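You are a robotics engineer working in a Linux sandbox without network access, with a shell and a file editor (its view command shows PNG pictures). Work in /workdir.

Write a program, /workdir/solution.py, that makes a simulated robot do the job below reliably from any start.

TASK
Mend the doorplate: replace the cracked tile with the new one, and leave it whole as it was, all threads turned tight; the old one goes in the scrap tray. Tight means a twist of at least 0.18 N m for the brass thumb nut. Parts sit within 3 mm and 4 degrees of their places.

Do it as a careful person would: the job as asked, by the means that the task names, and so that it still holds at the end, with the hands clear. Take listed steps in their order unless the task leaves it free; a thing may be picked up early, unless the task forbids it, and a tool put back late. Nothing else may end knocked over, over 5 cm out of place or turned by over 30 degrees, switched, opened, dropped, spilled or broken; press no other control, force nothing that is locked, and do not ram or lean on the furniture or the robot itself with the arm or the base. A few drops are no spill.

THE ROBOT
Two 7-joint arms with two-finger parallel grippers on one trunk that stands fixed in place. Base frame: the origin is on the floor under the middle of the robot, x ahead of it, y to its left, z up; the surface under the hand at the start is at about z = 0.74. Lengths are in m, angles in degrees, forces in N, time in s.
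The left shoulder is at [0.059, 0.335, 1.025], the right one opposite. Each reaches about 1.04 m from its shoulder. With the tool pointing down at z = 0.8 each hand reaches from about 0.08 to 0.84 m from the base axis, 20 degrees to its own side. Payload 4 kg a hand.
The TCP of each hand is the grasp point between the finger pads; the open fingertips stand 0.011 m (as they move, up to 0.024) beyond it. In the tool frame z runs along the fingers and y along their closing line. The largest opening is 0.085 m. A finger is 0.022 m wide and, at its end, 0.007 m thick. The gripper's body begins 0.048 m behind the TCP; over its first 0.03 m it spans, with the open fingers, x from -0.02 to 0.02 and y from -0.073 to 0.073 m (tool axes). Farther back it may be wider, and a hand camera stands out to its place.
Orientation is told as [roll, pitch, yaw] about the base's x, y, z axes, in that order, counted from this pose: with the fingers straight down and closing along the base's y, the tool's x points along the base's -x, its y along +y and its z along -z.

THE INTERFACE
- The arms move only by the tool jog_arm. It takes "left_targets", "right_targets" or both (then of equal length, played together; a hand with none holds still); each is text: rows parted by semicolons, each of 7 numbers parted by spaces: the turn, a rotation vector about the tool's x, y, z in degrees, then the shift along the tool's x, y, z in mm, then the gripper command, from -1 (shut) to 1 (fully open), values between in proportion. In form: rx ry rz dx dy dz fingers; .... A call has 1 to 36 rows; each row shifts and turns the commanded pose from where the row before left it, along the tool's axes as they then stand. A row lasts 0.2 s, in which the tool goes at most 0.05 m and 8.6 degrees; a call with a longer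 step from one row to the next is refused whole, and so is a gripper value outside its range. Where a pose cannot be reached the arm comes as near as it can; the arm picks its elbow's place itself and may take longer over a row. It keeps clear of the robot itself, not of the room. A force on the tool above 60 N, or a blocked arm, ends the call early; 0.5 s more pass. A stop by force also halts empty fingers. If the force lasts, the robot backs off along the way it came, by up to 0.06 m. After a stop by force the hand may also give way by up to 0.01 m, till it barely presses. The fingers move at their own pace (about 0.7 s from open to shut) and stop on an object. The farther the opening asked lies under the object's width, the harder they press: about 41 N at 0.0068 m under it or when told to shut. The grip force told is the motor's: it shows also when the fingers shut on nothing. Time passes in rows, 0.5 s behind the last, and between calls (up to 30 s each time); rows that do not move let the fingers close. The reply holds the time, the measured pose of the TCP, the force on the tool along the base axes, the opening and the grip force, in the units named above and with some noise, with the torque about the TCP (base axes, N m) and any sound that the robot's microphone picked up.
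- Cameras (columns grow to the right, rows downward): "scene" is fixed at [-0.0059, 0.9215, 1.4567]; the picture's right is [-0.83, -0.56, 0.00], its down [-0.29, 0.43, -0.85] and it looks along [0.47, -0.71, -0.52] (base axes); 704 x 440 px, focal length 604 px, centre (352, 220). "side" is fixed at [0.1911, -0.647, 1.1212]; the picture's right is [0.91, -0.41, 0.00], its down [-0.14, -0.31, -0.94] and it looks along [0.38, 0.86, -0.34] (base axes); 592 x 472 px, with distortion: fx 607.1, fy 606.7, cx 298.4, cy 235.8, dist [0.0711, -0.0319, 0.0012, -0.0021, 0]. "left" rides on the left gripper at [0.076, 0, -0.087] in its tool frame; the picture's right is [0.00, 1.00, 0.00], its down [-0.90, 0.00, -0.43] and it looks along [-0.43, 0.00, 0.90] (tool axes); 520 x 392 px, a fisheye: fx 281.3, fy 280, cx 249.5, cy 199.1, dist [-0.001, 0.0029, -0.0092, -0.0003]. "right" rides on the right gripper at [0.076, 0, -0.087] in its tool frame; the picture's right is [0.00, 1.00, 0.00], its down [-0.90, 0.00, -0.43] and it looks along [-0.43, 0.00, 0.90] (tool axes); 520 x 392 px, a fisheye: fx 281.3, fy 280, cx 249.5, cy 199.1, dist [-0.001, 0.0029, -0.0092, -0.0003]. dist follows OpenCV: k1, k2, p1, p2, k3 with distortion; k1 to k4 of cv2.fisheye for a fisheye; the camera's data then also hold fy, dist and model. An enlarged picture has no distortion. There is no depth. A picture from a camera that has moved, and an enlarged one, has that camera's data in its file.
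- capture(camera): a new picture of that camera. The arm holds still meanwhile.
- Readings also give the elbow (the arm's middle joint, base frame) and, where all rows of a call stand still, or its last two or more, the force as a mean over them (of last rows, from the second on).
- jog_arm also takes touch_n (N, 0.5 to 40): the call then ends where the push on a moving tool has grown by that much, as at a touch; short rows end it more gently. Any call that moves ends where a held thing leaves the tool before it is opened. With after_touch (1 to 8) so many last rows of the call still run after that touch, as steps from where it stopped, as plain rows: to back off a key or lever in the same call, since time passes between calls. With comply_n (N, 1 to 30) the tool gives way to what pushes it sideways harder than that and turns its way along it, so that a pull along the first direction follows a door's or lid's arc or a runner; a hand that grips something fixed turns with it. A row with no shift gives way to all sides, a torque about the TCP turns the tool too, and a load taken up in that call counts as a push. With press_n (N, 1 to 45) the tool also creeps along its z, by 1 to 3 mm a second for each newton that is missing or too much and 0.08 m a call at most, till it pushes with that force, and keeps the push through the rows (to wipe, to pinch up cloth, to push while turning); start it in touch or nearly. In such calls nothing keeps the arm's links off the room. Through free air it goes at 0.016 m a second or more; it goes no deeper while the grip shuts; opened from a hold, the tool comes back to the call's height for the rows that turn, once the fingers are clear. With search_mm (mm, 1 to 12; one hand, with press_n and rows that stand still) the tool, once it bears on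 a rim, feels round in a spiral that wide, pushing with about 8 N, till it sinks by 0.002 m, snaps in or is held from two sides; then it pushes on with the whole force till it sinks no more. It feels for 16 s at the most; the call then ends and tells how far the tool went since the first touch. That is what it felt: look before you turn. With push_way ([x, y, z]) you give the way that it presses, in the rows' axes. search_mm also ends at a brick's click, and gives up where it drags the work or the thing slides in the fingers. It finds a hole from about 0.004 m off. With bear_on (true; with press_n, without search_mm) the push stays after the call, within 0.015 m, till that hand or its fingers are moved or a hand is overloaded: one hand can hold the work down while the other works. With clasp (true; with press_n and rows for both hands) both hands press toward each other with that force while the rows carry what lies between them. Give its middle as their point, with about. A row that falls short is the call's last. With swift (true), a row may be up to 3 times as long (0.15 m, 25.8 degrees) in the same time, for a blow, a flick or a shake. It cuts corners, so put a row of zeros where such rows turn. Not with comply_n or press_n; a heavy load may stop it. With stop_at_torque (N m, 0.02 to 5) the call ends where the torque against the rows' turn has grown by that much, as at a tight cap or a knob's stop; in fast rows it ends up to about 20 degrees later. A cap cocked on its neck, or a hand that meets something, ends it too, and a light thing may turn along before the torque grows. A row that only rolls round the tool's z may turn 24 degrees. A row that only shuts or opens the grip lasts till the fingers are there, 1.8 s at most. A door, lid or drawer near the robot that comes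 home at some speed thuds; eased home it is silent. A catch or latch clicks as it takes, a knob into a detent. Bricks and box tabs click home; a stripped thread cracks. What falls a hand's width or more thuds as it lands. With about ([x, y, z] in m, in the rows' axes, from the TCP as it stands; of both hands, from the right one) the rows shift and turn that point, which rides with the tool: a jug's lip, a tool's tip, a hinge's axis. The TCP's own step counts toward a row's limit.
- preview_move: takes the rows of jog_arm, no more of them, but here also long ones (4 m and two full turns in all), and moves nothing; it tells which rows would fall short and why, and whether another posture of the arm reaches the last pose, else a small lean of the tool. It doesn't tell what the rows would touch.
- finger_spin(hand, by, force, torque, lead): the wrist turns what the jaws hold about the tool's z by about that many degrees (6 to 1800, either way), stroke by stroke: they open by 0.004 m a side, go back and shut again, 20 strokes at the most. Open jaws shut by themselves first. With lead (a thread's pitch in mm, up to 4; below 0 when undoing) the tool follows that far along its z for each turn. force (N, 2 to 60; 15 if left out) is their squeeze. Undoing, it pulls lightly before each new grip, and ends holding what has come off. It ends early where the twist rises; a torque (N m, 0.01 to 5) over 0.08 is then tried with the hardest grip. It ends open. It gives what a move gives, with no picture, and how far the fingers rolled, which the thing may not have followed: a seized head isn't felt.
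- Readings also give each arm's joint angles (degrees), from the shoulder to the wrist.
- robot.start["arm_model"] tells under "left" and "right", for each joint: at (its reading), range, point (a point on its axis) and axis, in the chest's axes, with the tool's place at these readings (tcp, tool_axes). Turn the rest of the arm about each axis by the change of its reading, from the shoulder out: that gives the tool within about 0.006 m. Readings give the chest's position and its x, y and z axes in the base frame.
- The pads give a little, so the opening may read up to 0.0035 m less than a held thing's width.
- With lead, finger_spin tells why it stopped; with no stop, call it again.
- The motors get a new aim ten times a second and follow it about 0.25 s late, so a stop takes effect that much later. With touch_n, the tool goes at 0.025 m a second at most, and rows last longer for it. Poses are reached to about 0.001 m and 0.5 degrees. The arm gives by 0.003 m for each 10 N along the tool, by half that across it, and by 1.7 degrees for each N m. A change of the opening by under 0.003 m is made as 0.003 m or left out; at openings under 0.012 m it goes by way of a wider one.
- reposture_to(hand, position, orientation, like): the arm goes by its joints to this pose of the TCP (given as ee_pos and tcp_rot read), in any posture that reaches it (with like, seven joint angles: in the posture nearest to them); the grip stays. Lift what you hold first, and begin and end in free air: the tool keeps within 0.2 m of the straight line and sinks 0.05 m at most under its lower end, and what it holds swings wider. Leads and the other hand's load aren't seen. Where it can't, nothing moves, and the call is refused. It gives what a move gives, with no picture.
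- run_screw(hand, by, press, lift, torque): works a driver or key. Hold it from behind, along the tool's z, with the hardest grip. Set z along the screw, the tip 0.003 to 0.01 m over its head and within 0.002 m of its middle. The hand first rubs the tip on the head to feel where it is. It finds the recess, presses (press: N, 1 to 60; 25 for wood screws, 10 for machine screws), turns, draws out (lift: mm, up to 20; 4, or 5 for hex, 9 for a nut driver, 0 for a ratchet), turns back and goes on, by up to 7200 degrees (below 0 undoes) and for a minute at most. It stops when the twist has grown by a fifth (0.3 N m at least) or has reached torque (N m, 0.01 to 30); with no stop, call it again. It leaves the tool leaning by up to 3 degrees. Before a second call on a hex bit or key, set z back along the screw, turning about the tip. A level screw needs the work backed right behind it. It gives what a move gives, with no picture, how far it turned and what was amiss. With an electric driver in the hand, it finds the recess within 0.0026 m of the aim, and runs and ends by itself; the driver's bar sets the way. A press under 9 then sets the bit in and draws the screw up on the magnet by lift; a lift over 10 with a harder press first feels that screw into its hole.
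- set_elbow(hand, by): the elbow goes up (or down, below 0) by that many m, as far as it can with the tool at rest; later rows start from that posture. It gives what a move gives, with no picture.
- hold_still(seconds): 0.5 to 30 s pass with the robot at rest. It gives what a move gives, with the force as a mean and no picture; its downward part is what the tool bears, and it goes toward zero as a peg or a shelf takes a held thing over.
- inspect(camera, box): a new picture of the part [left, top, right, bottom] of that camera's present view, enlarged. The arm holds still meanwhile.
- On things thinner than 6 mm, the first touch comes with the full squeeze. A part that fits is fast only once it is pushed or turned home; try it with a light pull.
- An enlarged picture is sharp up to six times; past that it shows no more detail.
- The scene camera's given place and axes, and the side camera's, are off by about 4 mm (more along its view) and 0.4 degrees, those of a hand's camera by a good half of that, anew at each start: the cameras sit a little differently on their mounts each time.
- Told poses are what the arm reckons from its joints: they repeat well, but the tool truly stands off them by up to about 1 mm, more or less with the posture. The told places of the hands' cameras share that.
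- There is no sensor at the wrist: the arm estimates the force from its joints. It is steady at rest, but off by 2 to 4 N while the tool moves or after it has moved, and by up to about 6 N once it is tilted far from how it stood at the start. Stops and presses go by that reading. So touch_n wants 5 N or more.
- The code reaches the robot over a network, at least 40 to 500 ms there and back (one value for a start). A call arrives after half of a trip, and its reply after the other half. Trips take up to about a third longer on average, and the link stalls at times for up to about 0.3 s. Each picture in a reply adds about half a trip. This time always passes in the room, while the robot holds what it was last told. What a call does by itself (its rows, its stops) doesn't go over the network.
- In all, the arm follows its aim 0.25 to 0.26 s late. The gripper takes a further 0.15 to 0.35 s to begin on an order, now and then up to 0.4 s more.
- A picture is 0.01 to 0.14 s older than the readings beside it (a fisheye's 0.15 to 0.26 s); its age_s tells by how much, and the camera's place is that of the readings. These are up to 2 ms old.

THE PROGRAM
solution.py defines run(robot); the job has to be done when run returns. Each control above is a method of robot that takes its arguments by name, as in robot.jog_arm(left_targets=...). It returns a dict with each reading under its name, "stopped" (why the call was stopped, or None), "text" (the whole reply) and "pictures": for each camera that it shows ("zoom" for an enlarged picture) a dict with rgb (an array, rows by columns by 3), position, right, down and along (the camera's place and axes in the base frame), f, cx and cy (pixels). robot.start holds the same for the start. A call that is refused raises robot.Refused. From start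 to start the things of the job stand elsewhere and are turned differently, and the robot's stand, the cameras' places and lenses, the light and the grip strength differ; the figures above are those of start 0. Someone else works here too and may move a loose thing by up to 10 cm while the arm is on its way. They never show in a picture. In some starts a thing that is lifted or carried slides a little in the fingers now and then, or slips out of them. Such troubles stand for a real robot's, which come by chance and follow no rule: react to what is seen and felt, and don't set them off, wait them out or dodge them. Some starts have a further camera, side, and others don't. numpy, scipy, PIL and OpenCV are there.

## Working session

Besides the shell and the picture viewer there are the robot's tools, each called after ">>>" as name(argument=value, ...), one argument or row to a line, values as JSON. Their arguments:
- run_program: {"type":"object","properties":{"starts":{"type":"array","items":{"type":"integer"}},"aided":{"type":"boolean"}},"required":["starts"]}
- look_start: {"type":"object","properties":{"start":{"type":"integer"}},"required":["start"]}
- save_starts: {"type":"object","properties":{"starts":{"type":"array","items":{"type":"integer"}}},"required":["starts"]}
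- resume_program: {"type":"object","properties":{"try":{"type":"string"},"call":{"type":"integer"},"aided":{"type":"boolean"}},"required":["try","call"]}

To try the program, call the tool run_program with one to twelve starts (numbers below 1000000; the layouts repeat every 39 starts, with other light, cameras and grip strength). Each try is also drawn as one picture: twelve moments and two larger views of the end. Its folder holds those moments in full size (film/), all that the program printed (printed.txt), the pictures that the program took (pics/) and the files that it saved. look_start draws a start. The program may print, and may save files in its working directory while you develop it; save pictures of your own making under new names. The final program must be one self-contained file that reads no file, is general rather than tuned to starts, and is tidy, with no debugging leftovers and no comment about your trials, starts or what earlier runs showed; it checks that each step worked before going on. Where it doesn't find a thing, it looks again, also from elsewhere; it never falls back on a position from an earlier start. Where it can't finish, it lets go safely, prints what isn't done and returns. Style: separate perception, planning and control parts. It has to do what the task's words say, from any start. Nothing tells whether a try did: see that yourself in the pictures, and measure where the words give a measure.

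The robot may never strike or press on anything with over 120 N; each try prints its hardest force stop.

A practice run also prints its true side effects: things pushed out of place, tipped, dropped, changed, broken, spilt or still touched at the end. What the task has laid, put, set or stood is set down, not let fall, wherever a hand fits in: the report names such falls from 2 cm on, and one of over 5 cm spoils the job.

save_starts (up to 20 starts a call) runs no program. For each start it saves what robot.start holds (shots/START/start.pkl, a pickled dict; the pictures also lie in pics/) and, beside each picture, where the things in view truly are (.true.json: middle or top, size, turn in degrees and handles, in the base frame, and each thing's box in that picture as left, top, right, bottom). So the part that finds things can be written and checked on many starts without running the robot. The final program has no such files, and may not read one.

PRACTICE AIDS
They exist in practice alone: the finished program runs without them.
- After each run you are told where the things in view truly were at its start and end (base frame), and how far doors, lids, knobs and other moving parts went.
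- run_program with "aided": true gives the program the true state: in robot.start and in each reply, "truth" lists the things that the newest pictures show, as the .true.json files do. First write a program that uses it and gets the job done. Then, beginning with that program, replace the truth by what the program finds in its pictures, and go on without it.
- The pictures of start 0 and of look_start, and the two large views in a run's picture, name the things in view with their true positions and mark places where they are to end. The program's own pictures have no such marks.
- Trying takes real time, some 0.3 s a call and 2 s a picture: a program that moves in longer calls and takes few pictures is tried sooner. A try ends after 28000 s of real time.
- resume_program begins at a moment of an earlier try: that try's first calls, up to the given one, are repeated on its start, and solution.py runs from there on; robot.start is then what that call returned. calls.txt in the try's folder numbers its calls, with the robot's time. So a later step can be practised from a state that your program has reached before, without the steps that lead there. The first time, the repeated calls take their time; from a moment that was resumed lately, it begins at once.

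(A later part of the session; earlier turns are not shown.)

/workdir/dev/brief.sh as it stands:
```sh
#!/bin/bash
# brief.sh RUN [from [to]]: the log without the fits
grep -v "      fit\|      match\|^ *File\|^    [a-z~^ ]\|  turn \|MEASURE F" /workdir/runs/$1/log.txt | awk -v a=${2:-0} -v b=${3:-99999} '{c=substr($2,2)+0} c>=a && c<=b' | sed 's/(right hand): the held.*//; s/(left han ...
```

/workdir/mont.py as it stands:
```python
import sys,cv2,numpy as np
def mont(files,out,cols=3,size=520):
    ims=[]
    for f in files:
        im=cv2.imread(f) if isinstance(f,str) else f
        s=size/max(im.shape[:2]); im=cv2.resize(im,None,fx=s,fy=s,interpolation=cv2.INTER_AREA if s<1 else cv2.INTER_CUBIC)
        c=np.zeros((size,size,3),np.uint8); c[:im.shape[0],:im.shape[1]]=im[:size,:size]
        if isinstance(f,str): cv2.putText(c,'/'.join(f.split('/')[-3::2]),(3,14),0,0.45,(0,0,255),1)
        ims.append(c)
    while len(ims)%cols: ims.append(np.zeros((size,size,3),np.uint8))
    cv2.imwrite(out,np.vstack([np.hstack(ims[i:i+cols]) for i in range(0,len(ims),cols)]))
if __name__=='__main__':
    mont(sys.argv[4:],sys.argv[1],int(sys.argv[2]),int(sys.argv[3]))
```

```bash
cd /workdir; cat src/30_planning.py
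```

```text
# ======================================================================================
# Planning
# ======================================================================================

SIDES = {'right': -1, 'left': 1}
WRIST = 0.31                # from the TCP back to the wrist
ARM_LENGTH = 0.728          # from the shoulder to the wrist, with the elbow not quite straight
ARM_FOLDED = 0.3
UPRIGHT_REACH = 0.695       # from the shoulder to where an upright hand can both look and work
ROLL_RANGE = 180            # how far the hand turns to either side of its middle yaw
LOOK_HEIGHT = 0.055         # how far over a grasp the hand takes its last look
CARRY_HEIGHT = 0.054        # of a carried part over the table: just clear of the nuts
OTHER_HAND = 6              # the points against taking a part with another hand than the one that needs it


def shoulder(side):
    return np.array([0.059, 0.335 * SIDES[side], 1.025])


def resting_place(side):
    return shoulder(side) + (0.25, 0, -0.03)


def wrist(pose):
    return transform(pose, (0, 0, WRIST))


def stretch(side, pose):
    return np.linalg.norm(wrist(pose) - shoulder(side))


def reaches(side, pose):
    """Whether the arm gets the hand there, clear of the trunk and of the other arm at rest."""
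    x, y, _ = wrist(pose) * (1, -SIDES[side], 1)
    ahead, across, _ = resting_place('left')
    return ARM_FOLDED < stretch(side, pose) < ARM_LENGTH and x > 0.1 and np.hypot(max(x - ahead, 0), y - across) > 0.15


def swing(side, pose):
    """How far the arm points outward, where no camera tells what stands beside the robot."""
    return max(SIDES[side] * bearing(wrist(pose) - shoulder(side)), 0)


def span(side, points):
    """The level distance from the shoulder to points."""
    return np.linalg.norm(np.asarray(points)[..., :2] - shoulder(side)[:2], axis=-1)


def middle_yaw(side, position):
    """The hand's yaw at this place with its last joint in the middle of its range."""
    return bearing(position - shoulder(side)) + 180 * SIDES[side]


def twist_of(side, pose):
    return abs(nearest(yaw_of(pose) - middle_yaw(side, pose[:3, 3]), 0))


def backed_off(pose, distance):
    return pose @ pose_at((0, 0, distance))


def drawn_in(side, pose, distance):
    """The pose shifted towards the shoulder."""
    return moved(pose, (*(-distance * heading(bearing(pose[:3, 3] - shoulder(side)))), 0))


def within_reach(side, pose):
    while stretch(side, pose) > ARM_LENGTH:
        pose = drawn_in(side, pose, 5 * MM)
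    return pose


@dataclass
class Grasp:
    """A way to hold a part."""
    width: float
    hand: np.ndarray            # the hand's pose in the part's frame
    rest: np.ndarray            # how the part lies when it is set down from this grasp
    steps: int = 0              # how often it must be taken anew before it can be fitted
    effort: float = 0.0
    twists: tuple = (0, 180)    # those of the wrist at which the arm can make it
    spare: float = 0.0          # how much wider the part is between pads that meet it askew

    @property
    def opening(self):
        return self.width + self.spare + 10 * MM


def plain_grasp(part, turn=0):
    """Upright and across the part, as it has to be held to be fitted."""
    return Grasp(part.size[1], pose_at((0, 0, part.tips + finger_reach(part.size[1])), turn), np.eye(4))


def leaning_hand(corner, lean, width):
    """The hand that leans towards x and has the lower corners of its pads at the given point."""
    return pose_at(corner, tilt=(0, lean)) @ pose_at((-FINGER_WIDTH / 2, 0, finger_reach(width)))


def quarter_turns(rest):
    """How many it takes to bring a part's top up."""
    return round(1 - rest[2, 2])


def grasps(part, pose):
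    """Yields the ways of taking a part that lies like this."""
    rest = part.rest(pose)
    quarters = quarter_turns(rest)
    for turn in range(0, 360, 90 if part.symmetry or quarters == 1 else 15):
        lie = pose_at(yaw=-turn) @ rest
        base = np.linalg.inv(lie)
        length, width, height = (part.extent(axis) for axis in lie[:3, :3])
        tips = max(2.5 * MM, height - 20 * MM) if quarters else part.tips
        if width > FULL_OPENING:
            for x in BARS_X:
                yield Grasp(BAR_WIDTH, base @ pose_at((0, x, tips + finger_reach(BAR_WIDTH))), rest, 1, 2)
            continue

        plain = not quarters and np.isclose(width, part.size[1])
        off_flats = not part.symmetry and turn % NUT_FLATS > 0
        for shift in (0, length / 4, -length / 4):
            hand = pose_at((shift, 0, tips + finger_reach(width)))
            yield Grasp(width, base @ hand, rest, 0 if plain and not shift else quarters + 1, off_flats + bool(shift))

        for lean, skew in product(range(10, 61, 5), (0, 10, -10, 20, -20) if part.symmetry else (0,)):
            hand = pose_at(yaw=skew) @ leaning_hand((0, 0, 2.5 * MM), lean, width)
            effort = 7 + lean / 10 + abs(skew)
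            yield Grasp(width, base @ hand, rest, quarters + 1, effort, (0, 60), 0.6 * MM * abs(skew))

        # Taken at a lean of 55 and set down at one of -35, the part makes a quarter turn. The pads must
        # cover its middle and clear the table both times.
        turned = pose_at((0, 0, length / 2), tilt=(0, -90)) @ pose_at((0, 0, -height / 2)) @ lie
        if turned[2, 2] > rest[2, 2] + 0.5:
            x = max(14.6 * MM - length / 2, 0)
            hand = leaning_hand((x, 0, max(2 * MM, height / 2 - 1.43 * x - 5 * MM)), 55, width)
            yield Grasp(width, base @ hand, turned, quarters, 0, (55, 105))


class Table:
    """Where the table is bare, as several views agree on it."""

    def __init__(self, views, plate):
        self.grid = Grid(plate[:2, 3], 0.42, 3 * MM)
        self.z = plate[2, 3]
        bare, seen = np.sum([bare_table(view, self.grid, plate) for view in views], axis=0)
        self.free = (bare > 0.5 * seen) | (self.grid.distance_from(PLATE, plate) < 0.025)
        self.free |= (seen == 0) & ndimage.binary_closing(self.free, iterations=7)

    def strike_out(self, part, pose):
        self.free &= self.grid.distance_from(part, pose) > 0.02

    def clutter(self, points):
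        """The share of the points that are not over bare table."""
        cells = np.round((points[:, :2] - self.grid.xy[0, 0]) / self.grid.cell).astype(int)
        return 1 - self.free[tuple(np.clip(cells, 0, self.grid.count - 1).T)].mean()


@dataclass
class Planner:
    """Chooses grasps and places for a part among the other things, by adding up points against each choice."""
    part: Part
    table: Table
    things: dict
    misses: list = ()           # hand poses at which a grasp has failed

    def awkwardness(self, side, grasp, pose):
        """Counts against a grasp: an arm stretched or swung out, a twisted wrist, and things in the gripper's way."""
        hand = pose @ grasp.hand
        ways = hand, backed_off(hand, LOOK_HEIGHT), raised(hand, CARRY_HEIGHT)
        twist, (least, most) = twist_of(side, hand), grasp.twists
        if not (least <= twist <= most and all(reaches(side, way) for way in ways)):
            return np.inf
        points = transform(hand, gripper_points(grasp.opening))
        depth = max(self.table.z - points[:, 2].min(), *(thing.depth(at, points) for thing, at in self.things.items()))
        return (60 * max(max(stretch(side, way) for way in ways) - 0.69, 0) + (swing(side, hand) / 13) ** 4
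                + (twist / 130) ** 4 + (40 + depth / MM) * (depth > 0)
                + 3 * self.table.clutter(points[points[:, 2] < hand[2, 3] + 0.06]))

    def grasp(self, wanted, pose, goal):
        """The side and the grasp by which the part gets soonest into the wanted hand, ready for the goal."""
        def cost(choice):
            side, grasp = choice
            hands = [pose @ grasp.hand @ pose_at(yaw=turn) for turn in (0, 180)]
            failures = sum(not differs(hand, miss, 4 * MM, 20) for hand in hands for miss in self.misses)
            at_goal = (twist_of(side, goal @ grasp.hand) / 130) ** 4 if goal is not None and not grasp.steps else 0
            return (10 * grasp.steps + grasp.effort + OTHER_HAND * (side != wanted) + 15 * failures + at_goal
                    + self.awkwardness(side, grasp, pose))

        choice = min(product(SIDES, grasps(self.part, pose)), key=cost)
        if cost(choice) == np.inf:
            raise Trouble(f'the {self.part.name} lies out of reach')
        return choice

    def parking(self, side, grasp, hand, wanted):
        """Where the hand, now at the given pose, should set the part down for the wanted hand to take it."""
        quarters = quarter_turns(grasp.rest)
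        following = [(taker, other) for other in grasps(self.part, grasp.rest) if other.steps == quarters
                     for taker in (SIDES if quarters else (wanted,))]

        def judge(footing):
            cost = self.awkwardness(side, grasp, footing @ grasp.rest)
            cost += 5 * sum(gap(footing, miss) < 0.06 for miss in self.misses)
            return cost if cost == np.inf else cost + min(
                50, *(self.awkwardness(taker, other, footing @ grasp.rest) + OTHER_HAND * (taker != wanted)
                      for taker, other in following))

        yaws = yaw_of(hand) - yaw_of(grasp.rest @ grasp.hand) + np.array(sorted(range(-165, 181, 15), key=abs))
        return self.spot(hand @ np.linalg.inv(grasp.hand), yaws, judge) @ grasp.rest

    def spot(self, near, yaws, judge):
        """The pose on bare table that is the best compromise of being near, roomy and good for the judge."""
        grid = self.table.grid
        free = self.table.free & np.all([grid.distance_from(*thing) > 0 for thing in self.things.items()], axis=0)
        headroom = ndimage.distance_transform_edt(self.table.free) * grid.cell
        way = np.linalg.norm(grid.xy - near[:2, 3], axis=-1) + 3 * np.maximum(0.1 - headroom, 0)
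        costs = []
        for yaw in yaws:
            margin = Grid((0, 0), max(self.part.size) / 2 + 0.05, grid.cell).distance_from(self.part, pose_at(yaw=yaw))
            fits = [cv2.erode(np.uint8(free), np.uint8(margin <= room), borderValue=0) > 0 for room in (0.028, 0.014)]
            crowding = np.select(fits, (0, 12), np.inf)
            costs.append((crowding + (way + abs(yaw - yaws[0]) * 0.5 * MM) / 0.03)[::4, ::4])
        costs = np.array(costs)
        best, best_cost = None, np.inf
        for k, i, j in zip(*np.unravel_index(np.argsort(costs, axis=None), costs.shape)):
            if costs[k, i, j] >= best_cost:
                break
            pose = pose_at([*grid.xy[4 * i, 4 * j], self.table.z], yaws[k])
            cost = costs[k, i, j] + judge(pose)
            if cost < best_cost:
                best, best_cost = pose, cost
        if best is None:
            raise Trouble(f'there is no free place for the {self.part.name}')
        return best
```

```bash
cd /workdir; dev/brief.sh 033_start17 128 172; ls runs/033_start17 runs/033_start17/film; cat dev/stress.py
```

```text
 355.1 c140 shut left thumb nut w24.0 f39 [603.4 103.5 809.2] y-64.8 t[0.2 0.2]
 357.5 c143 parking mid [529.4 159. 747.1] low 739.6 foot y-64.8 hand [529.4 159. 769.7] y-64.8 t[-0. 0.]
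 359.9 c146 hold [ 0.8 0.4 -28.7] y-0.0 t[ 0.2 -0.3]
 367.7 c150 feel right short 6.7 xy[-1.1 -0.1] F[1. 1. 0.7] w24.0 touch j[ 33 72 -44 45 43 74 52]
 372.0 c155 see left thumb nut mid [528.5 158.6 747.2] low 739.7 foot y-64.8 TRUTH brass t err [ 0.5 -0.4 0.2] tilt 0
 372.0 c155 == taking off the right thumb nut [542.3 36.6 739.6] y-132.5
runs/033_start17:
calls.txt
film
film.png
log.txt
pics
printed.txt
solution.py
table.png

runs/033_start17/film:
00_0s.png
01_22s.png
02_48s.png
03_71s.png
04_98s.png
05_126s.png
06_174s.png
07_220s.png
08_273s.png
09_348s.png
10_432s.png
11_525s.png


# ---------------- development only: forced drops, to practise the recovery ----------------
_send = Hand.send
_D = {'n': 0}
def _text(rows): return ';'.join(' '.join('%.3f' % x for x in r) for r in rows)
def _dropping(h, rows, **stops):
    if 'rng' not in _D: _D['rng'] = np.random.default_rng(int(abs(h.robot.start['pictures']['scene']['position'][0]) * 1e5) + SEED)
    rng, bench = _D['rng'], _S['job'].bench
    carried = h.part and not stops and len(rows) >= 3 and not leans(h.pose) and gap(h.aim, h.pose) > 0.03
    if not carried or _D['n'] >= MOST or rng.random() > CHANCE or _D.get('busy'):
        return _send(h, rows, **stops)
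    _D['n'] += 1; _D['busy'] = True
    part, k, shut = h.part, int(rng.integers(0, min(len(rows), 32))), h.opening
    tilt = rng.random() < TILTED and part is not FRAME
    side = f'{h.side}_targets'
    wide = min(2 * (h.width + 0.012) / FULL_OPENING - 1, 1)
    if tilt:
        h.reading = h.robot.jog_arm(**{side: _text(rows[max(k - 35, 0):k + 1])}); h.aim, h.yaw = h.pose, h.measured_yaw()
        pose = h.part_pose; back = raised(h.aim, 0.015)
        way = heading(bearing(back[:3, 3] - shoulder(h.side)) + 90)
        h.move(raised(back, 0.02)); h.move(moved(raised(back, 0.02), 0, (*(-way * rng.uniform(50, 80)), 0)))
        h.part = None; h.set_opening(h.width + 0.012); h.wait(); h.rest(); h.move(raised(back, 0.02))
    else:
        rows = rows[:k] + [r[:6] + [wide] for r in rows[k:k + 3]]
        h.reading = h.robot.jog_arm(**{side: _text(rows)}); h.wait()
        h.aim, h.yaw, pose, h.part = h.pose, h.measured_yaw(), h.part_pose, None
    h.set_opening(shut)
    _D['busy'] = False
    _p('FORCED DROP', part.name, 'tilted' if tilt else '', _d(pose))
    raise Slipped(f'the {part.name} was dropped for practice', pose)
Hand.send = _dropping
_wrap(None, 'triangulate', lambda o, views, part, guess, *a: '  TRI %.2f from %s' % (o.support, _pp(part, guess)))

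_park = Handler.park
def _park_drop(hd, h, taker):
    if TILTED < 0 and not h.part.symmetry and h.part.name not in _D:
        _D[h.part.name] = 1; part, shut, pose = h.part, h.opening, h.part_pose
        h.part = None; h.opening = h.width + 0.012; h.roll(-25); h.wait(); h.set_opening(shut)
        _p('FORCED DROP on stud', part.name, _d(pose))
        raise Slipped(f'the {part.name} was dropped for practice', pose)
    return _park(hd, h, taker)
Handler.park = _park_drop
```

```bash
cd /workdir; awk '{c=substr($2,2)+0} c>=60 && c<=180' runs/033_start17/log.txt | cut -c1-200 | head -90; sed -n 136,175p runs/033_start17/calls.txt | cut -c1-220; ls runs/033_start17/pics | tail -40
```

```text
 125.7 c60   turn 315 yaw 9 w24.0 z804.8 F[0.4 0.7 1.1] T0.16 j7 137
 139.8 c63   turn 315 yaw 9 w24.0 z806.2 F[0.2 0.2 2. ] T-0.06 j7 136
 153.7 c66   turn 315 yaw 9 w24.0 z806.9 F[-0.8  1.1 -0.6] T0.28 j7 136
 167.5 c69   turn 315 yaw 9 w24.0 z807.5 F[-1.3 -0.2 -2.1] T0.11 j7 135
 181.1 c72   turn 315 yaw 9 w24.0 z808.7 F[ 0.  -0.8  0.4] T0.29 j7 137
 192.7 c75   turn 195 yaw -111 w24.0 z808.8 F[-0.9  0.5 -0.6] T0.05 j7 18
 193.4 c76   shut left thumb nut w24.0 f40 [604.1 104.4 808.8] y-111.2 t[-0.1 -0.1]
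 195.8 c79       fit doorplate 0.90 [542.7  36.5 740.3] y-132.5 t[-0.6 -0.2] d[ 1.2 -2.5  0.7]
 199.8 c82 FORCED DROP on stud left thumb nut [604.1 104.3 793.5] y-111.2 t[-0.1 -0.1]
 202.9 c86       fit left thumb nut 0.23 [604.7 103.3 739.7] y-111.2 t[0. 0.] d[ 0.6 -1.   0. ]
 202.9 c86       fit collar 0.27 [605.2 104.  739.6] y-111.2 t[0. 0.] d[ 0.5  0.6 -0. ]
 202.9 c86       fit collar 0.11 [597.9 103.4 742.7] y-0.0 t[-4.3  6.1] d[ 0.  -0.7  0. ]
 202.9 c86       fit collar 0.08 [609.3  93.5 740.1] y0.0 t[-6.1  4.3] d[ 0.3  0.4 -0. ]
 202.9 c86       fit collar 0.27 [605.  104.  739.4] y-111.2 t[0.5 0.2] d[ 0.4  0.7 -0. ]
 202.9 c86       fit collar 0.20 [597.2 110.4 749.1] y11.0 t[30.8 16. ] d[-0.1 -0.3  0. ]
 202.9 c86       fit collar 0.26 [597.8 107.1 749.2] y-7.6 t[ 6.5 34.1] d[ 0.6  1.2 -0.1]
 202.9 c86       fit collar 0.21 [600.8 101.1 748.5] y-6.1 t[-33.6   4.7] d[ 0.7  1.  -0. ]
 202.9 c86       fit collar 0.06 [605.1 105.9 748.5] y-9.0 t[ -2.9 -30.9] d[ 0.5 -0.1 -0. ]
 202.9 c86       fit collar 0.18 [598.4 102.5 742.8] y-0.3 t[ 0.5 -2.9] d[-0.2 -0.4  0. ]
 202.9 c86       fit left thumb nut 0.17 [598.9 102.1 739.6] y-6.1 t[ 0. -0.] d[ 0.5 -0.1 -0. ]
 202.9 c86       fit collar 0.15 [599.1 101.5 739.6] y-6.1 t[ 0. -0.] d[ 0.2 -0.5  0. ]
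 202.9 c86     MEASURE FAILED left thumb nut
 208.5 c89       fit left thumb nut 0.13 [603.5 104.  739.6] y-111.2 t[0. 0.] d[-0.6 -0.4 -0. ]
 208.5 c89       fit collar 0.03 [603.8 104.4 739.6] y-111.2 t[-0.  0.] d[ 0.2  0.5 -0. ]
 208.5 c89       fit collar 0.07 [600.9 117.  741.1] y0.4 t[-4.7 -3. ] d[ 0.5 -0.2  0. ]
 208.5 c89       fit collar 0.00 [588.7 104.4 741. ] y0.3 t[-1.6 -6. ] d[-0.  0. -0.]
 208.5 c89       fit collar 0.06 [605.4 104.2 744.2] y-110.9 t[-1.7 -7.3] d[ 0. -0.  0.]
 208.5 c89       fit collar 0.10 [598.9 123.2 749.9] y-7.3 t[25.1 -1.6] d[-0.4  0.2 -0. ]
 208.5 c89       fit collar 0.04 [592.8 117.1 749.5] y17.6 t[-11.3  32.6] d[-0.6  0.9 -0. ]
 208.5 c89       fit collar 0.01 [598.4 112.2 750. ] y3.9 t[-36.8  -2.9] d[-0.1  0.2 -0. ]
 208.5 c89       fit collar 0.01 [604.1 115.4 749.7] y-20.7 t[-19.3 -34.7] d[-0.  0. -0.]
 208.5 c89       fit left thumb nut 0.51 [590.2 126.9 750.8] y-11.9 t[53.3 58. ] d[-0.3  0.4 -1.3]
 208.5 c89       fit collar 0.18 [602.5 118.3 739.6] y4.6 t[-7.6  7. ] d[ 0.2 -0.1  0. ]
 208.5 c89       fit left thumb nut 0.33 [590.5 126.7 752.1] y-11.2 t[60.1 67. ] d[ 0.3 -0.3  0. ]
 208.5 c89     MEASURE FAILED left thumb nut
 210.8 c91       match left thumb nut r0.20 0.46[599.1 120.3] 0.41[573.1  29.3] 0.40[551.1  64.3] 0.39[617.1  99.3]
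 210.8 c91       match left thumb nut r0.20 0.57[612.1 101.3] 0.43[597.1 117.3] 0.41[550.1  69.3] 0.38[584.1 106.3]
 210.8 c91       match left thumb nut r0.20 0.58[606.1 103.3] 0.47[591.1 118.3] 0.38[508.1  28.3] 0.37[549.1  74.3]
 212.1 c93       fit left thumb nut 0.77 [606.8 103.1 772.8] y-3.8 t[-0. -0.] d[ 0.7 -0.2  0.2]
 212.1 c93       fit collar 0.00 [606.8 103.1 772.8] y-3.8 t[-0. -0.] d[0. 0. 0.]
 212.1 c93       fit left thumb nut 0.85 [603.6 104.1 779.4] y3.2 t[0.6 1.9] d[-2.5  0.7  6.8]
 212.1 c93       fit collar 0.00 [603.6 104.1 779.4] y3.2 t[0.6 1.9] d[ 0. -0.  0.]
 212.1 c93       fit collar 0.04 [595.8 112.2 771.9] y0.2 t[-4.2 -1.5] d[-0.2  0.  -0. ]
 212.1 c93       fit left thumb nut 0.85 [603.6 104.1 779.4] y3.2 t[0.6 1.9] d[-2.5  0.7  6.8]
 212.1 c93       fit collar 0.00 [603.6 104.1 779.4] y3.2 t[0.6 1.9] d[ 0. -0.  0.]
 212.1 c93       fit left thumb nut 0.65 [606.5 108.9 782.7] y-30.3 t[ 31.2 -19.3] d[-0.8  0.5  2.6]
 212.1 c93       fit collar 0.05 [606.2 108.4 782.7] y-30.3 t[ 31.2 -19.3] d[-0.3 -0.5 -0. ]
 212.1 c93       fit left thumb nut 0.52 [602.5 105.4 779. ] y-12.1 t[14.1 27.6] d[ 1.4  1.8 -0.9]
 212.1 c93       fit collar 0.04 [602.1 105.4 779. ] y-12.1 t[14.1 27.6] d[-0.5 -0.1 -0. ]
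 212.1 c93       fit left thumb nut 0.65 [602.9 100.3 781. ] y4.6 t[-22.9   5.3] d[-2.7  2.   1.1]
 212.1 c93       fit collar 0.12 [602.  101.5 781. ] y4.7 t[-22.9   5.3] d[-0.9  1.2 -0.1]
 212.1 c93       fit left thumb nut 0.63 [606.5 105.1 785.7] y6.7 t[ -0.4 -26.7] d[-3.4  0.7  5.3]
 212.1 c93       fit collar 0.17 [606.4 105.4 785.7] y6.7 t[ -0.4 -26.7] d[-0.1  0.3 -0. ]
 212.1 c93       fit left thumb nut 0.45 [599.9 113.6 790.2] y22.0 t[87.8 35.9] d[-2.5 -0.2  4.9]
 212.1 c93       fit left thumb nut 0.45 [598.7 112.4 788.1] y4.8 t[77.4 52.2] d[-0.5  0.1  2.9]
 212.1 c93       fit left thumb nut 0.51 [593.7 109.6 792.7] y-0.2 t[46.1 81.6] d[-2.9  1.   7.6]
 212.1 c93       fit left thumb nut 0.40 [593.7 103.7 790.4] y1.5 t[-1.9 99.4] d[-0.7  0.1  5.1]
 212.1 c93       fit left thumb nut 0.41 [604.5  95.6 793. ] y14.1 t[-75.7 -23.6] d[-1.3 -0.5  7.8]
 212.1 c93       fit left thumb nut 0.52 [604.3 103.9 793.9] y118.4 t[ 93.8 144.8] d[-2.8  1.   6.3]
 212.1 c93       fit collar 0.00 [605.9 102.8 779.1] y-4.3 t[-4.1 -6.3] d[0. 0. 0.]
 212.1 c93       fit left thumb nut 0.78 [606.9 103.1 772.8] y-0.5 t[-0. -0.] d[0.4 0.  0.2]
 212.1 c93       fit collar 0.00 [606.9 103.1 772.8] y-0.5 t[-0. -0.] d[0. 0. 0.]
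 224.8 c102       match left thumb nut r0.03 0.43[600.8 120.1]
 224.8 c102       match left thumb nut r0.03 0.41[596.8 118.1]
 224.8 c102       match left thumb nut r0.03 0.61[606.8 103.1]
 224.8 c102       match left thumb nut r0.03 0.43[585.8 117.1]
 224.8 c102       match left thumb nut r0.03 0.42[592.8 118.1]
 224.8 c102       match left thumb nut r0.03 0.43[599.8 119.1]
 224.8 c102       match left thumb nut r0.03 0.50[600.8 125.1]
 224.8 c102       match left thumb nut r0.03 0.77[600.8 117.1]
 224.8 c102       match left thumb nut r0.03 0.77[602.8 108.1]
 224.8 c102       fit left thumb nut 0.79 [607.5 103.1 773. ] y-114.4 t[-0. -0.] d[ 0.6 -0.   0.2]
 224.8 c102       fit collar 0.00 [607.5 103.1 773. ] y-114.4 t[-0. -0.] d[-0. -0. -0.]
 224.8 c102       fit left thumb nut 0.92 [603.5 104.6 780.4] y1.9 t[1.3 1.8] d[-3.4  1.5  7.6]
 224.8 c102       fit collar 0.00 [603.5 104.6 780.4] y1.9 t[1.3 1.8] d[0. 0. 0.]
 224.8 c102       fit collar 0.04 [603.1  90.1 773.3] y0.1 t[ 1.1 -4.6] d[-0.2  0.3 -0. ]
 224.8 c102       fit left thumb nut 0.91 [603.5 104.6 780.3] y-109.4 t[1.4 1.7] d[-3.3  1.5  7.5]
 224.8 c102       fit collar 0.00 [603.5 104.6 780.3] y-109.4 t[1.4 1.7] d[ 0. -0.  0.]
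 224.8 c102       fit left thumb nut 0.64 [607.3 109.  783.6] y-35.0 t[ 29.9 -26. ] d[-0.2  0.6  3.1]
 224.8 c102       fit collar 0.15 [607.2 108.6 783.6] y-34.9 t[ 29.9 -26. ] d[-0.1 -0.4 -0. ]
 224.8 c102       fit left thumb nut 0.48 [603.  105.  779.3] y-2.4 t[ 7.2 28.4] d[ 1.7  0.9 -0.6]
 224.8 c102       fit collar 0.33 [604.9 105.6 779.4] y-2.3 t[ 7.2 28.4] d[1.9 0.6 0.1]
 224.8 c102       fit left thumb nut 0.72 [603.6 102.  781. ] y9.2 t[-15.2   0.4] d[-2.5  3.4  0.8]
 224.8 c102       fit collar 0.14 [602.7 103.2 781. ] y9.3 t[-15.2   0.4] d[-0.9  1.3 -0.1]
 224.8 c102       fit left thumb nut 0.70 [605.5 105.1 788.1] y1.8 t[ -3.2 -27.1] d[-4.3  0.8  7.4]
 224.8 c102       fit collar 0.16 [605.7 105.1 788.2] y1.8 t[ -3.3 -27.1] d[0.2 0.  0. ]
 224.8 c102       fit left thumb nut 0.48 [600.2 113.8 791.3] y20.6 t[93.1 33.8] d[-1.9 -0.3  5.9]
 224.8 c102       fit left thumb nut 0.49 [598.4 113.  788.6] y3.7 t[73.5 49.1] d[-1.2  0.4  3.2]
 224.8 c102       fit left thumb nut 0.54 [593.8 109.8 791.8] y0.5 t[44.4 77.6] d[-2.8  0.9  6.5]
 224.8 c102       fit left thumb nut 0.42 [593.6 104.4 789.9] y-1.2 t[ 4. 96.] d[-1.1  0.8  4.4]
136 341.7 s jog_arm
137 348.1 s jog_arm
138 350.0 s jog_arm
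139 354.3 s jog_arm
140 355.1 s jog_arm
141 356.4 s jog_arm
142 357.5 s hold_still
143 357.5 s capture
144 358.9 s jog_arm
145 359.9 s hold_still
146 360.0 s inspect
147 361.0 s jog_arm
148 365.1 s jog_arm
149 366.4 s jog_arm
150 367.7 s jog_arm
151 368.9 s jog_arm
152 370.0 s jog_arm
153 371.0 s jog_arm
154 372.0 s hold_still
155 372.1 s inspect
156 378.9 s jog_arm
157 379.9 s hold_still
158 380.0 s inspect
159 382.0 s jog_arm
160 383.1 s hold_still
161 383.1 s inspect
162 384.3 s hold_still
163 384.3 s capture
164 388.3 s jog_arm
165 389.3 s hold_still
166 389.4 s inspect
167 390.5 s hold_still
168 390.6 s capture
169 391.8 s hold_still
170 391.8 s inspect
171 395.9 s jog_arm
172 396.9 s hold_still
173 396.9 s inspect
174 398.0 s jog_arm
175 401.5 s jog_arm
181_zoom.json
181_zoom.png
191_zoom.json
191_zoom.png
194_zoom.json
194_zoom.png
197_zoom.json
197_zoom.png
199_right.json
199_right.png
203_zoom.json
203_zoom.png
205_right.json
205_right.png
207_zoom.json
207_zoom.png
210_zoom.json
210_zoom.png
219_zoom.json
219_zoom.png
226_zoom.json
226_zoom.png
231_zoom.json
231_zoom.png
234_zoom.json
234_zoom.png
243_zoom.json
243_zoom.png
250_zoom.json
250_zoom.png
256_zoom.json
256_zoom.png
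259_zoom.json
259_zoom.png
267_zoom.json
267_zoom.png
275_zoom.json
275_zoom.png
280_zoom.json
280_zoom.png
```

```bash
cd /workdir; cat dev/debug.py; cat dev/torture.py; cat dev/pix.py
```

```text
# ---------------- development logging (not part of the final file) ----------------
import pickle, traceback, time as _time
np.set_printoptions(precision=1, suppress=True, linewidth=200)
_LOG = open('log.txt', 'w', buffering=1)
_S = {'t': 0, 'calls': 0, 'pics': [], 'depth': 0}
def _p(*a): print('%6.1f c%d' % (_S['t'], _S['calls']), *a, file=_LOG)
def _d(p): return 'None' if p is None else '%s y%.1f t%s' % (p[:3, 3] * 1000, yaw_of(p), tilt_of(p))
def _pp(part, p): return 'mid %s low %.1f up%s foot %s' % (transform(p, part.middle) * 1000, part.lowest(p) * 1000, p[:3, 2] * 10, _d(part.footing(p)).split('] ', 1)[1])
def _truth(part, p):
    try:
        t = _S.get('truth') or []
        t = t['things'] if isinstance(t, dict) else t
        t = [x for x in t if part.name.split()[-1] in x['name'].split()[-1] and 'centre' in x]
        if not t: return ''
        m = transform(p, part.middle); x = min(t, key=lambda x: np.linalg.norm(x['centre'] - m))
        return '   TRUTH %s err %s tilt %s' % (x['name'][:7], (m - x['centre']) * 1000, x.get('tilt'))
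    except Exception as e: return ' ?%r' % e
def _j(h): return 'j%s' % np.round(h.reading[h.side + '_joint angles']).astype(int)
class _Robot:
    def __init__(s, r): s.r = r; s.start = r.start; s.Refused = r.Refused
    def __getattr__(s, n):
        def f(**k):
            try: out = getattr(s.r, n)(**k)
            except s.r.Refused as e: _p('REFUSED', n, k, e); raise
            _S['calls'] += 1; _S['t'] = out.get('time_s', _S['t'])
            if out.get('stopped') and 'as much as was asked' not in out['stopped']: _p('   stopped:', out['stopped'][:200])
            for side, sign in SIDES.items():
                if side + '_elbow' in out and sign * out[side + '_elbow'][1] > 0.475: _p('   ELBOW', side, n, np.array(out[side + '_elbow']) * 1000)
            if n == 'set_elbow': _S['tucks'] = _S.get('tucks', 0) + 1
            if out.get('pictures') and 'truth' in out: _S['truth'] = out['truth']
            for key in out:
                if 'sound' in key or 'heard' in key: _p('   SOUND', key, out[key])
            return out
        return f
def _wrap(owner, name, say):
    old = getattr(owner, name) if owner else globals()[name]
    def new(*a, **k):
        out = old(*a, **k); text = say(out, *a, **k)
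        if text: _p(text)
        return out
    setattr(owner, name, new) if owner else globals().__setitem__(name, new)
_wrap(None, 'fit', lambda o, views, part, guess, *a, **k: (a[0] is not TUMBLED and (o.support > 0.4 or a[0] is not LOOSE)) and '      fit %s %.2f %s d%s' % (part.name, o.support, _d(o.pose), (o.pose[:3, 3] - guess[:3, 3]) * 1000) + (' mount %s' % _d(o.mount) if k.get('calibrate') else ''))
_wrap(None, 'measure', lambda o, view, part, *a, **k: '    MEASURE FAILED %s' % part.name if o is None else None)
_wrap(None, 'match', lambda o, view, part, c, reach, *a, **k: reach > 0.02 and '      match %s r%.2f %s' % (part.name, reach, ' '.join('%.2f%s' % (s, p[:2, 3] * 1000) for s, p in o)))
_wrap(Planner, 'grasp', lambda o, pl, wanted, pose, *a: '  GRASP %s %s steps %d effort %.1f awk %.1f twist %.0f w%.0f hand %s' % (pl.part.name, o[0], o[1].steps, o[1].effort, pl.awkwardness(*o, pose), twist_of(o[0], pose @ o[1].hand), o[1].width * 1000, _d(pose @ o[1].hand)))
_wrap(Planner, 'parking', lambda o, pl, side, g, *a: '  parking %s hand %s' % (_pp(pl.part, o), _d(o @ g.hand)))
_wrap(Bench, 'see', lambda o, b, h, part, *a, **k: '  see %s %s%s' % (part.name, _pp(part, o), _truth(part, o)))
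_wrap(Hand, 'rest', lambda o, h: '  rest %s %s' % (h.side, _j(h)))
_wrap(Handler, 'recover', lambda o, j, h, part, t: '  RECOVERED from: %s' % t)
_wrap(Hand, 'feel', lambda o, h, goal, *a: '  feel %s short %.1f xy%s F%s w%.1f %s' % (h.side, o * 1000, (h.pose[:2, 3] - goal[:2, 3]) * 1000, np.array(h.reading[h.side + '_ft_force']), h.width * 1000, ('touch ' if h.reading['stopped'] else '') + _j(h)))
_wrap(Hand, 'shut_on', lambda o, h, part, g: '  shut %s w%.1f f%.0f %s' % (part.name, h.width * 1000, h.reading[h.side + '_gripper_force'], _d(h.pose)))
_wrap(Hand, 'wiggle', lambda o, h, r: '  WIGGLE z%.1f' % (h.pose[2, 3] * 1000))
_wrap(None, 'turn_nut', lambda o, h, angle, *a, **k: '  turn %.0f yaw %.0f w%.1f z%.1f F%s T%.2f j7 %.0f' % (angle, h.yaw, h.width * 1000, h.pose[2, 3] * 1000, np.array(h.reading[h.side + '_ft_force']), h.reading[h.side + '_ft_torque'][2], h.reading[h.side + '_joint angles'][6]))
_wrap(Handler, 'see_hold', lambda o, j, h, *a: '  hold %s' % _d(h.hold))
_wrap(Job, 'feel_height', lambda o, j: '  level %.1f' % (j.bench.z * 1000))
_wrap(Job, 'slide_plate', lambda o, j, g: '  SLID to %s' % _d(j.bench.plate))
_wrap(None, 'tighten', lambda o, h: '  TIGHTEN %.2f opened T%.2f' % (o, h.torque))
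_wrap(Job, 'study_plate', lambda o, j: cv2.imwrite('table.png', j.bench.table.free[::-1, ::-1].astype('u1') * 255) and None)
_blocked = Blocked.__init__
def _say_blocked(s, m): Trouble.__init__(s, m); _p('BLOCKED', m, *[(_j(h), _d(h.pose), 'aim', _d(h.aim)) for h in _S['job'].bench.hands.values() if h.side in m])
Blocked.__init__ = _say_blocked
_steps = Job.steps
def _logged(job):
    _S['job'] = job
    def one(name, step):
        def f():
            _p('==', name, _d(job.bench.plate))
            try: step()
            except Exception: _p(traceback.format_exc()); raise
        return name, f
    return [one(*s) for s in _steps(job)]
Job.steps = _logged
_run = run
def run(robot):
    t = _time.time(); _run(_Robot(robot)); _p('end'); print('sim %.0f s, real %.0f s, tucks %d' % (_S['t'], _time.time() - t, _S.get('tucks', 0)))


# ---------------- development only: repeated drops on and near the plate ----------------
_T = {'n': 0}
def _things():
    t = _S.get('truth') or []
    return t['things'] if isinstance(t, dict) else t
def _save_views(o, views, part, guess, levels):
    _T['n'] += 1
    pickle.dump(dict(calls=_S['calls'], mount=views[0].mount, clear=[np.packbits(v.clear) for v in views], part=part.name, guess=guess, out=o.pose,
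                     truth=_things(), pics=[{**v.picture, 'rgb': cv2.imencode('.png', v.picture['rgb'])[1]} for v in views]), open('tri%02d.pkl' % _T['n'], 'wb'))
    return '  TRI %d %.2f from %s%s' % (_T['n'], o.support, _pp(part, guess), _truth(part, guess))
_wrap(None, 'triangulate', _save_views)
def _torture(job, part, seat, count, spread):
    bench, handler, hand = job.bench, job.handler, job.hand
    rng = np.random.default_rng(int(abs(bench.robot.start['pictures']['scene']['position'][0]) * 1e5) + SEED + len(part.name))
    for k in range(count):
        state = {'dropped': False}; t0 = _S['t']
        def deliver():
            if state['dropped']: return handler.park(hand, hand)
            place = bench.plate @ seat
            way = hand.part_pose[:3, 3] - place[:3, 3]; way = heading(bearing(way) + rng.uniform(-40, 40))
            target = place[:2, 3] + way * rng.uniform(*spread)
            yaw = yaw_of(turned_like(part, place, hand.part_pose)) if part.symmetry else yaw_of(hand.part_pose)
            yaw += rng.uniform(-15, 15)
            before = pose_at([*(target + way * 0.015), bench.z], yaw)
            handler.carry_over(hand, before)
            shut = hand.opening; pose = hand.part_pose; hand.part = None; hand.opening = hand.width + 0.012
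            speed = rng.uniform(0, 0.015)
            hand.send([hand.row_to(moved(hand.aim, (*(-way * speed), 0))) for _ in range(3)]); hand.set_opening(shut)
            state['dropped'] = True
            _p('FORCED DROP', part.name, _d(pose))
            raise Slipped(f'the {part.name} was dropped for practice', pose)
        handler.bring(part, hand, deliver, lambda pose: state['dropped'] and not leans(pose) and pose[2, 3] < bench.z + 4 * MM)
        bench.approach_plate(hand, backed_off(job.easiest(FRAME.seat_at(0) @ plain_grasp(FRAME).hand), 0.08))
        _p('DONE DROP %s in %.0f s' % (part.name, _S['t'] - t0), ' '.join('%s:z%.0f/t%s' % (x['name'][:8].replace(' ', ''), x['centre'][2] * 1000, x.get('tilt')) for x in _things() if 'centre' in x and any(w in x['name'] for w in ('tile frame', 'number', 'nut', 'new', 'cracked'))))
def _torture_steps(job):
    _S['job'] = job
    steps = _steps(job); (left, right) = job.nuts
    out = steps[:3] + [('nut drops', lambda: _torture(job, left, job.nuts[left], COUNTS[0], (0.0, 0.06)))]
    if any(COUNTS[1:]):
        out += steps[3:5] + [('frame drops', lambda: _torture(job, FRAME, FRAME.seat_at(0), COUNTS[1], (0.0, 0.08)))]
        out += steps[5:6] + [('tile drops', lambda: _torture(job, NEW_TILE, job.pocket, COUNTS[2], (0.0, 0.08)))]
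    def one(name, step):
        def f():
            _p('==', name, _d(job.bench.plate))
            try: step()
            except Exception: _p(traceback.format_exc()); raise
        return name, f
    return [one(*s) for s in out]
Job.steps = _torture_steps
_real_print = print
def print(*a, **k):
    if k or not str(a[0]).startswith('Trying'): _real_print(*a, **k)
import sys,glob,re,os
def pics(run):
    calls=[int(l.split()[0]) for l in open(f'/workdir/runs/{run}/calls.txt') if l.split()[0].isdigit() and ('inspect' in l or 'capture' in l)]
    files=sorted((f for f in glob.glob(f'/workdir/runs/{run}/pics/*.png') if not os.path.basename(f).startswith('000_')),key=lambda f:int(os.path.basename(f).split('_')[0]))
    return dict(zip(calls,files))
if __name__=='__main__':
    p=pics(sys.argv[1]); print(' '.join(p[int(c)] for c in sys.argv[2:]))
```

```bash
cd /workdir; awk '{c=substr($2,2)+0} c>=103 && c<=172' runs/033_start17/log.txt | grep -v "fit collar\|fit left thumb" | cut -c1-200 | head -70; python3 mont.py /tmp/m.png 3 520 $(python3 dev/pix.py 033_start17 143 146 155 158 163 168)
```

```text
 233.5 c105       fit doorplate 0.79 [542.3  36.6 739.9] y-132.5 t[-0.  -0.2] d[ 0.8 -2.3  0.2]
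 233.5 c105       fit doorplate 0.79 [542.3  36.6 739.9] y-132.5 t[-0.  -0.2] d[-1.7 -2.3  0.2]
 238.3 c107   feel right short 0.1 xy[-0.2 -0. ] F[-0.5 -0.2  1.9] w40.0 j[  40   68    5   36   -5   77 -169]
 242.9 c110   turn 30 yaw -283 w25.6 z801.0 F[-1.4 -0.1  6.3] T0.01 j7 -141
 246.1 c113       fit doorplate 0.76 [542.   36.2 739.7] y-132.5 t[ 0.1 -0.1] d[-0.3 -0.4  0.1]
 246.1 c113       match doorplate r0.08 0.31[542.3  39.1] 0.26[577.3  74.1]
 246.1 c113       fit doorplate 0.76 [542.   36.2 739.7] y-132.5 t[ 0.1 -0.1] d[-0.3 -2.9  0.1]
 246.1 c113       fit doorplate 0.49 [575.7  72.9 739.9] y-132.4 t[-0.1 -0. ] d[-1.6 -1.3  0.2]
 258.2 c118   turn 270 yaw 10 w24.4 z802.4 F[ 0.4 -0.4 -0.2] T-0.04 j7 137
 272.6 c121   turn 315 yaw 10 w24.0 z804.6 F[0.4 0.2 0.3] T0.04 j7 136
 286.5 c124   turn 315 yaw 10 w24.0 z805.1 F[-1.9  0.6 -0.1] T0.05 j7 138
 300.4 c127   turn 315 yaw 10 w24.0 z806.1 F[-1.1  0.3 -1. ] T0.10 j7 138
 314.3 c130   turn 315 yaw 10 w24.0 z806.8 F[ 0.1 -0.1  0.2] T0.13 j7 139
 328.1 c133   turn 315 yaw 10 w24.0 z807.3 F[0.7 0.1 1.3] T0.26 j7 136
 341.7 c136   turn 315 yaw 10 w24.0 z808.1 F[0.5 0.9 1.2] T0.11 j7 139
 354.3 c139   turn 240 yaw -65 w24.0 z809.6 F[0.3 0.2 0.7] T-0.02 j7 64
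 355.1 c140   shut left thumb nut w24.0 f39 [603.4 103.5 809.2] y-64.8 t[0.2 0.2]
 357.5 c143     MEASURE FAILED doorplate
 357.5 c143   parking mid [529.4 159.  747.1] low 739.6 up[ 0.  0. 10.] foot y-64.8 t[-0.  0.] hand [529.4 159.  769.7] y-64.8 t[-0.  0.]
 359.9 c146   hold [  0.8   0.4 -28.7] y-0.0 t[ 0.2 -0.3]
 367.7 c150   feel right short 6.7 xy[-1.1 -0.1] F[1.  1.  0.7] w24.0 touch j[ 33  72 -44  45  43  74  52]
 372.0 c155   see left thumb nut mid [528.5 158.6 747.2] low 739.7 up[ 0.  0. 10.] foot y-64.8 t[-0.  0.]   TRUTH brass t err [ 0.5 -0.4  0.2] tilt 0
 372.0 c155 == taking off the right thumb nut [542.3  36.6 739.6] y-132.5 t[-0.  0.]
 379.9 c158       fit doorplate 0.00 [542.9  36.2 739.6] y-132.7 t[-0.  0.] d[ 0.6 -0.5 -0. ]
 379.9 c158     MEASURE FAILED doorplate
 383.1 c161       fit doorplate 0.01 [543.3  33.8 739.6] y-131.7 t[-0.  0.] d[ 1.1 -2.8 -0. ]
 383.1 c161     MEASURE FAILED doorplate
 384.3 c163       match doorplate r0.20 0.21[609.8 191.6] 0.15[614.8  39.1] 0.14[614.8  94.1] 0.10[557.3 161.6]
 389.3 c166       fit doorplate 0.01 [545.6  34.8 739.6] y-131.4 t[0. 0.] d[ 3.3 -1.8  0. ]
 389.3 c166     MEASURE FAILED doorplate
 390.5 c168       match doorplate r0.20 0.33[602.3 196.6] 0.25[607.3 146.6] 0.19[612.3  96.6] 0.15[614.8 -50.9]
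 391.8 c170       fit doorplate 0.84 [604.4 196.9 739.5] y94.6 t[-0.3  0.2] d[ 2.1  0.3 -0.1]
 391.8 c170       fit doorplate 0.84 [604.4 196.9 739.5] y94.6 t[-0.3  0.2] d[-0.4  0.3 -0.1]
```

View /tmp/m.png

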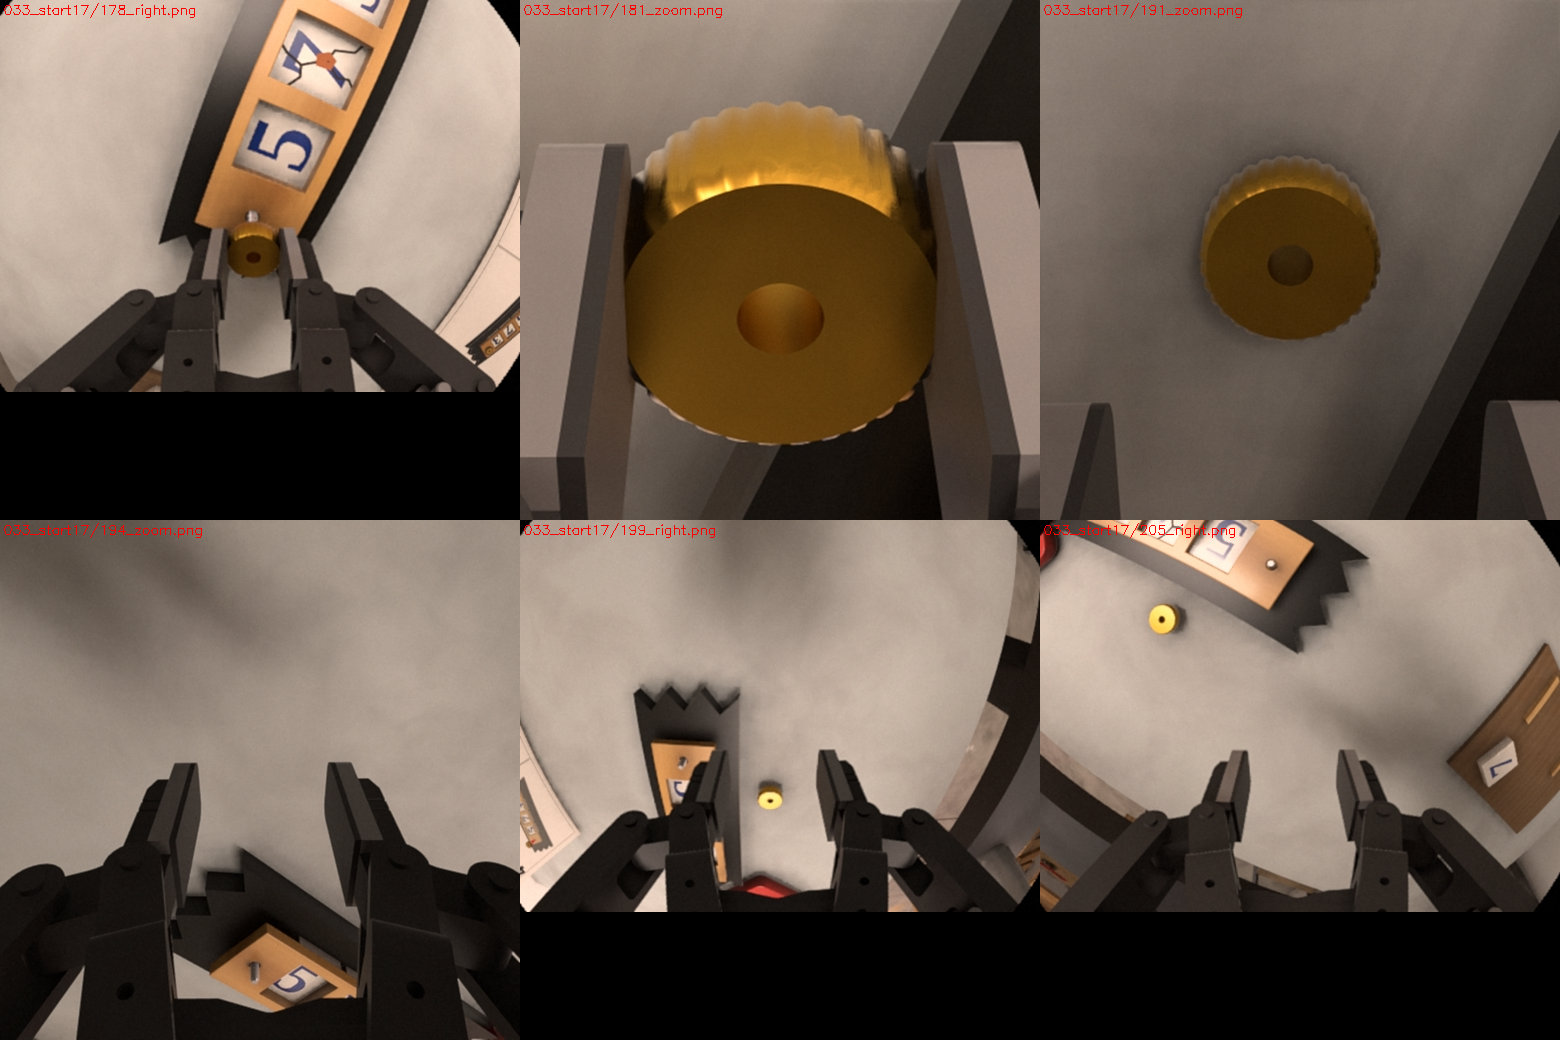

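```bash
cd /workdir; python3 mont.py /tmp/m.png 3 520 runs/033_start17/film/07* runs/033_start17/film/08* runs/033_start17/film/09*; grep -h -B2 "left the tool\|left the" runs/0[12]*/log.txt | grep -v "fit \|match" | grep -c stopped; for f in runs/*/log.txt; do grep -v "fit \|match \|turn " $f | awk -v f=$f '/shut /{s=$0} /held thing left|left the tool/{ if (!(s in seen)) {seen[s]=1; split(s,a," "); split($0,b," "); print f, "dt", b[1]-a[1], "calls", substr(b[2],2)-substr(a[2],2), a[4],a[5]} }'; done | sed 's/runs.//; s/.log.txt//' | awk '{printf "%s %.0fs %sc %s; ", $1,$3,$5,$6}' | cut -c1-3500
```

```text
54
016_start17 2s 1c thumb; 017_start43 5s 4c thumb; 017_start44 4s 2c tile; 017_start44 6s 5c thumb; 017_start47 4s 2c new; 017_start49 4s 2c thumb; 017_start58 3s 1c tile; 017_start63 10s 8c cracked; 019_start47 2s 1c tile; 019_start47 3s 2c tile; 019_start63 2s 1c right; 020_start17 2s 2c tile; 020_start17 1s 1c cracked; 020_start19 5s 2c cracked; 020_start19 222s 104c left; 020_start27 6s 2c new; 020_start38 220s 116c right; 020_start43 4s 4c left; 020_start43 5s 2c tile; 020_start43 5s 2c left; 020_start63 5s 2c new; 020_start63 3s 1c new; 023_start2 4s 2c cracked; 023_start2 2s 1c new; 023_start2 3s 1c right; 024_start19 20s 9c cracked; 024_start5 2s 1c tile; 026_start10 2s 1c left; 026_start16 3s 2c left; 026_start16 2s 1c left; 026_start16 2s 1c left; 026_start23 3s 2c left; 026_start23 3s 2c left; 027_start0 171s 79c left; 027_start13 2s 1c left; 027_start13 5s 2c tile; 027_start16 4s 2c tile; 032_start19 4s 2c new; 032_start19 4s 2c new; 032_start5 3s 2c tile; 032_start5 4s 2c tile; 032_start5 4s 2c tile; 
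```

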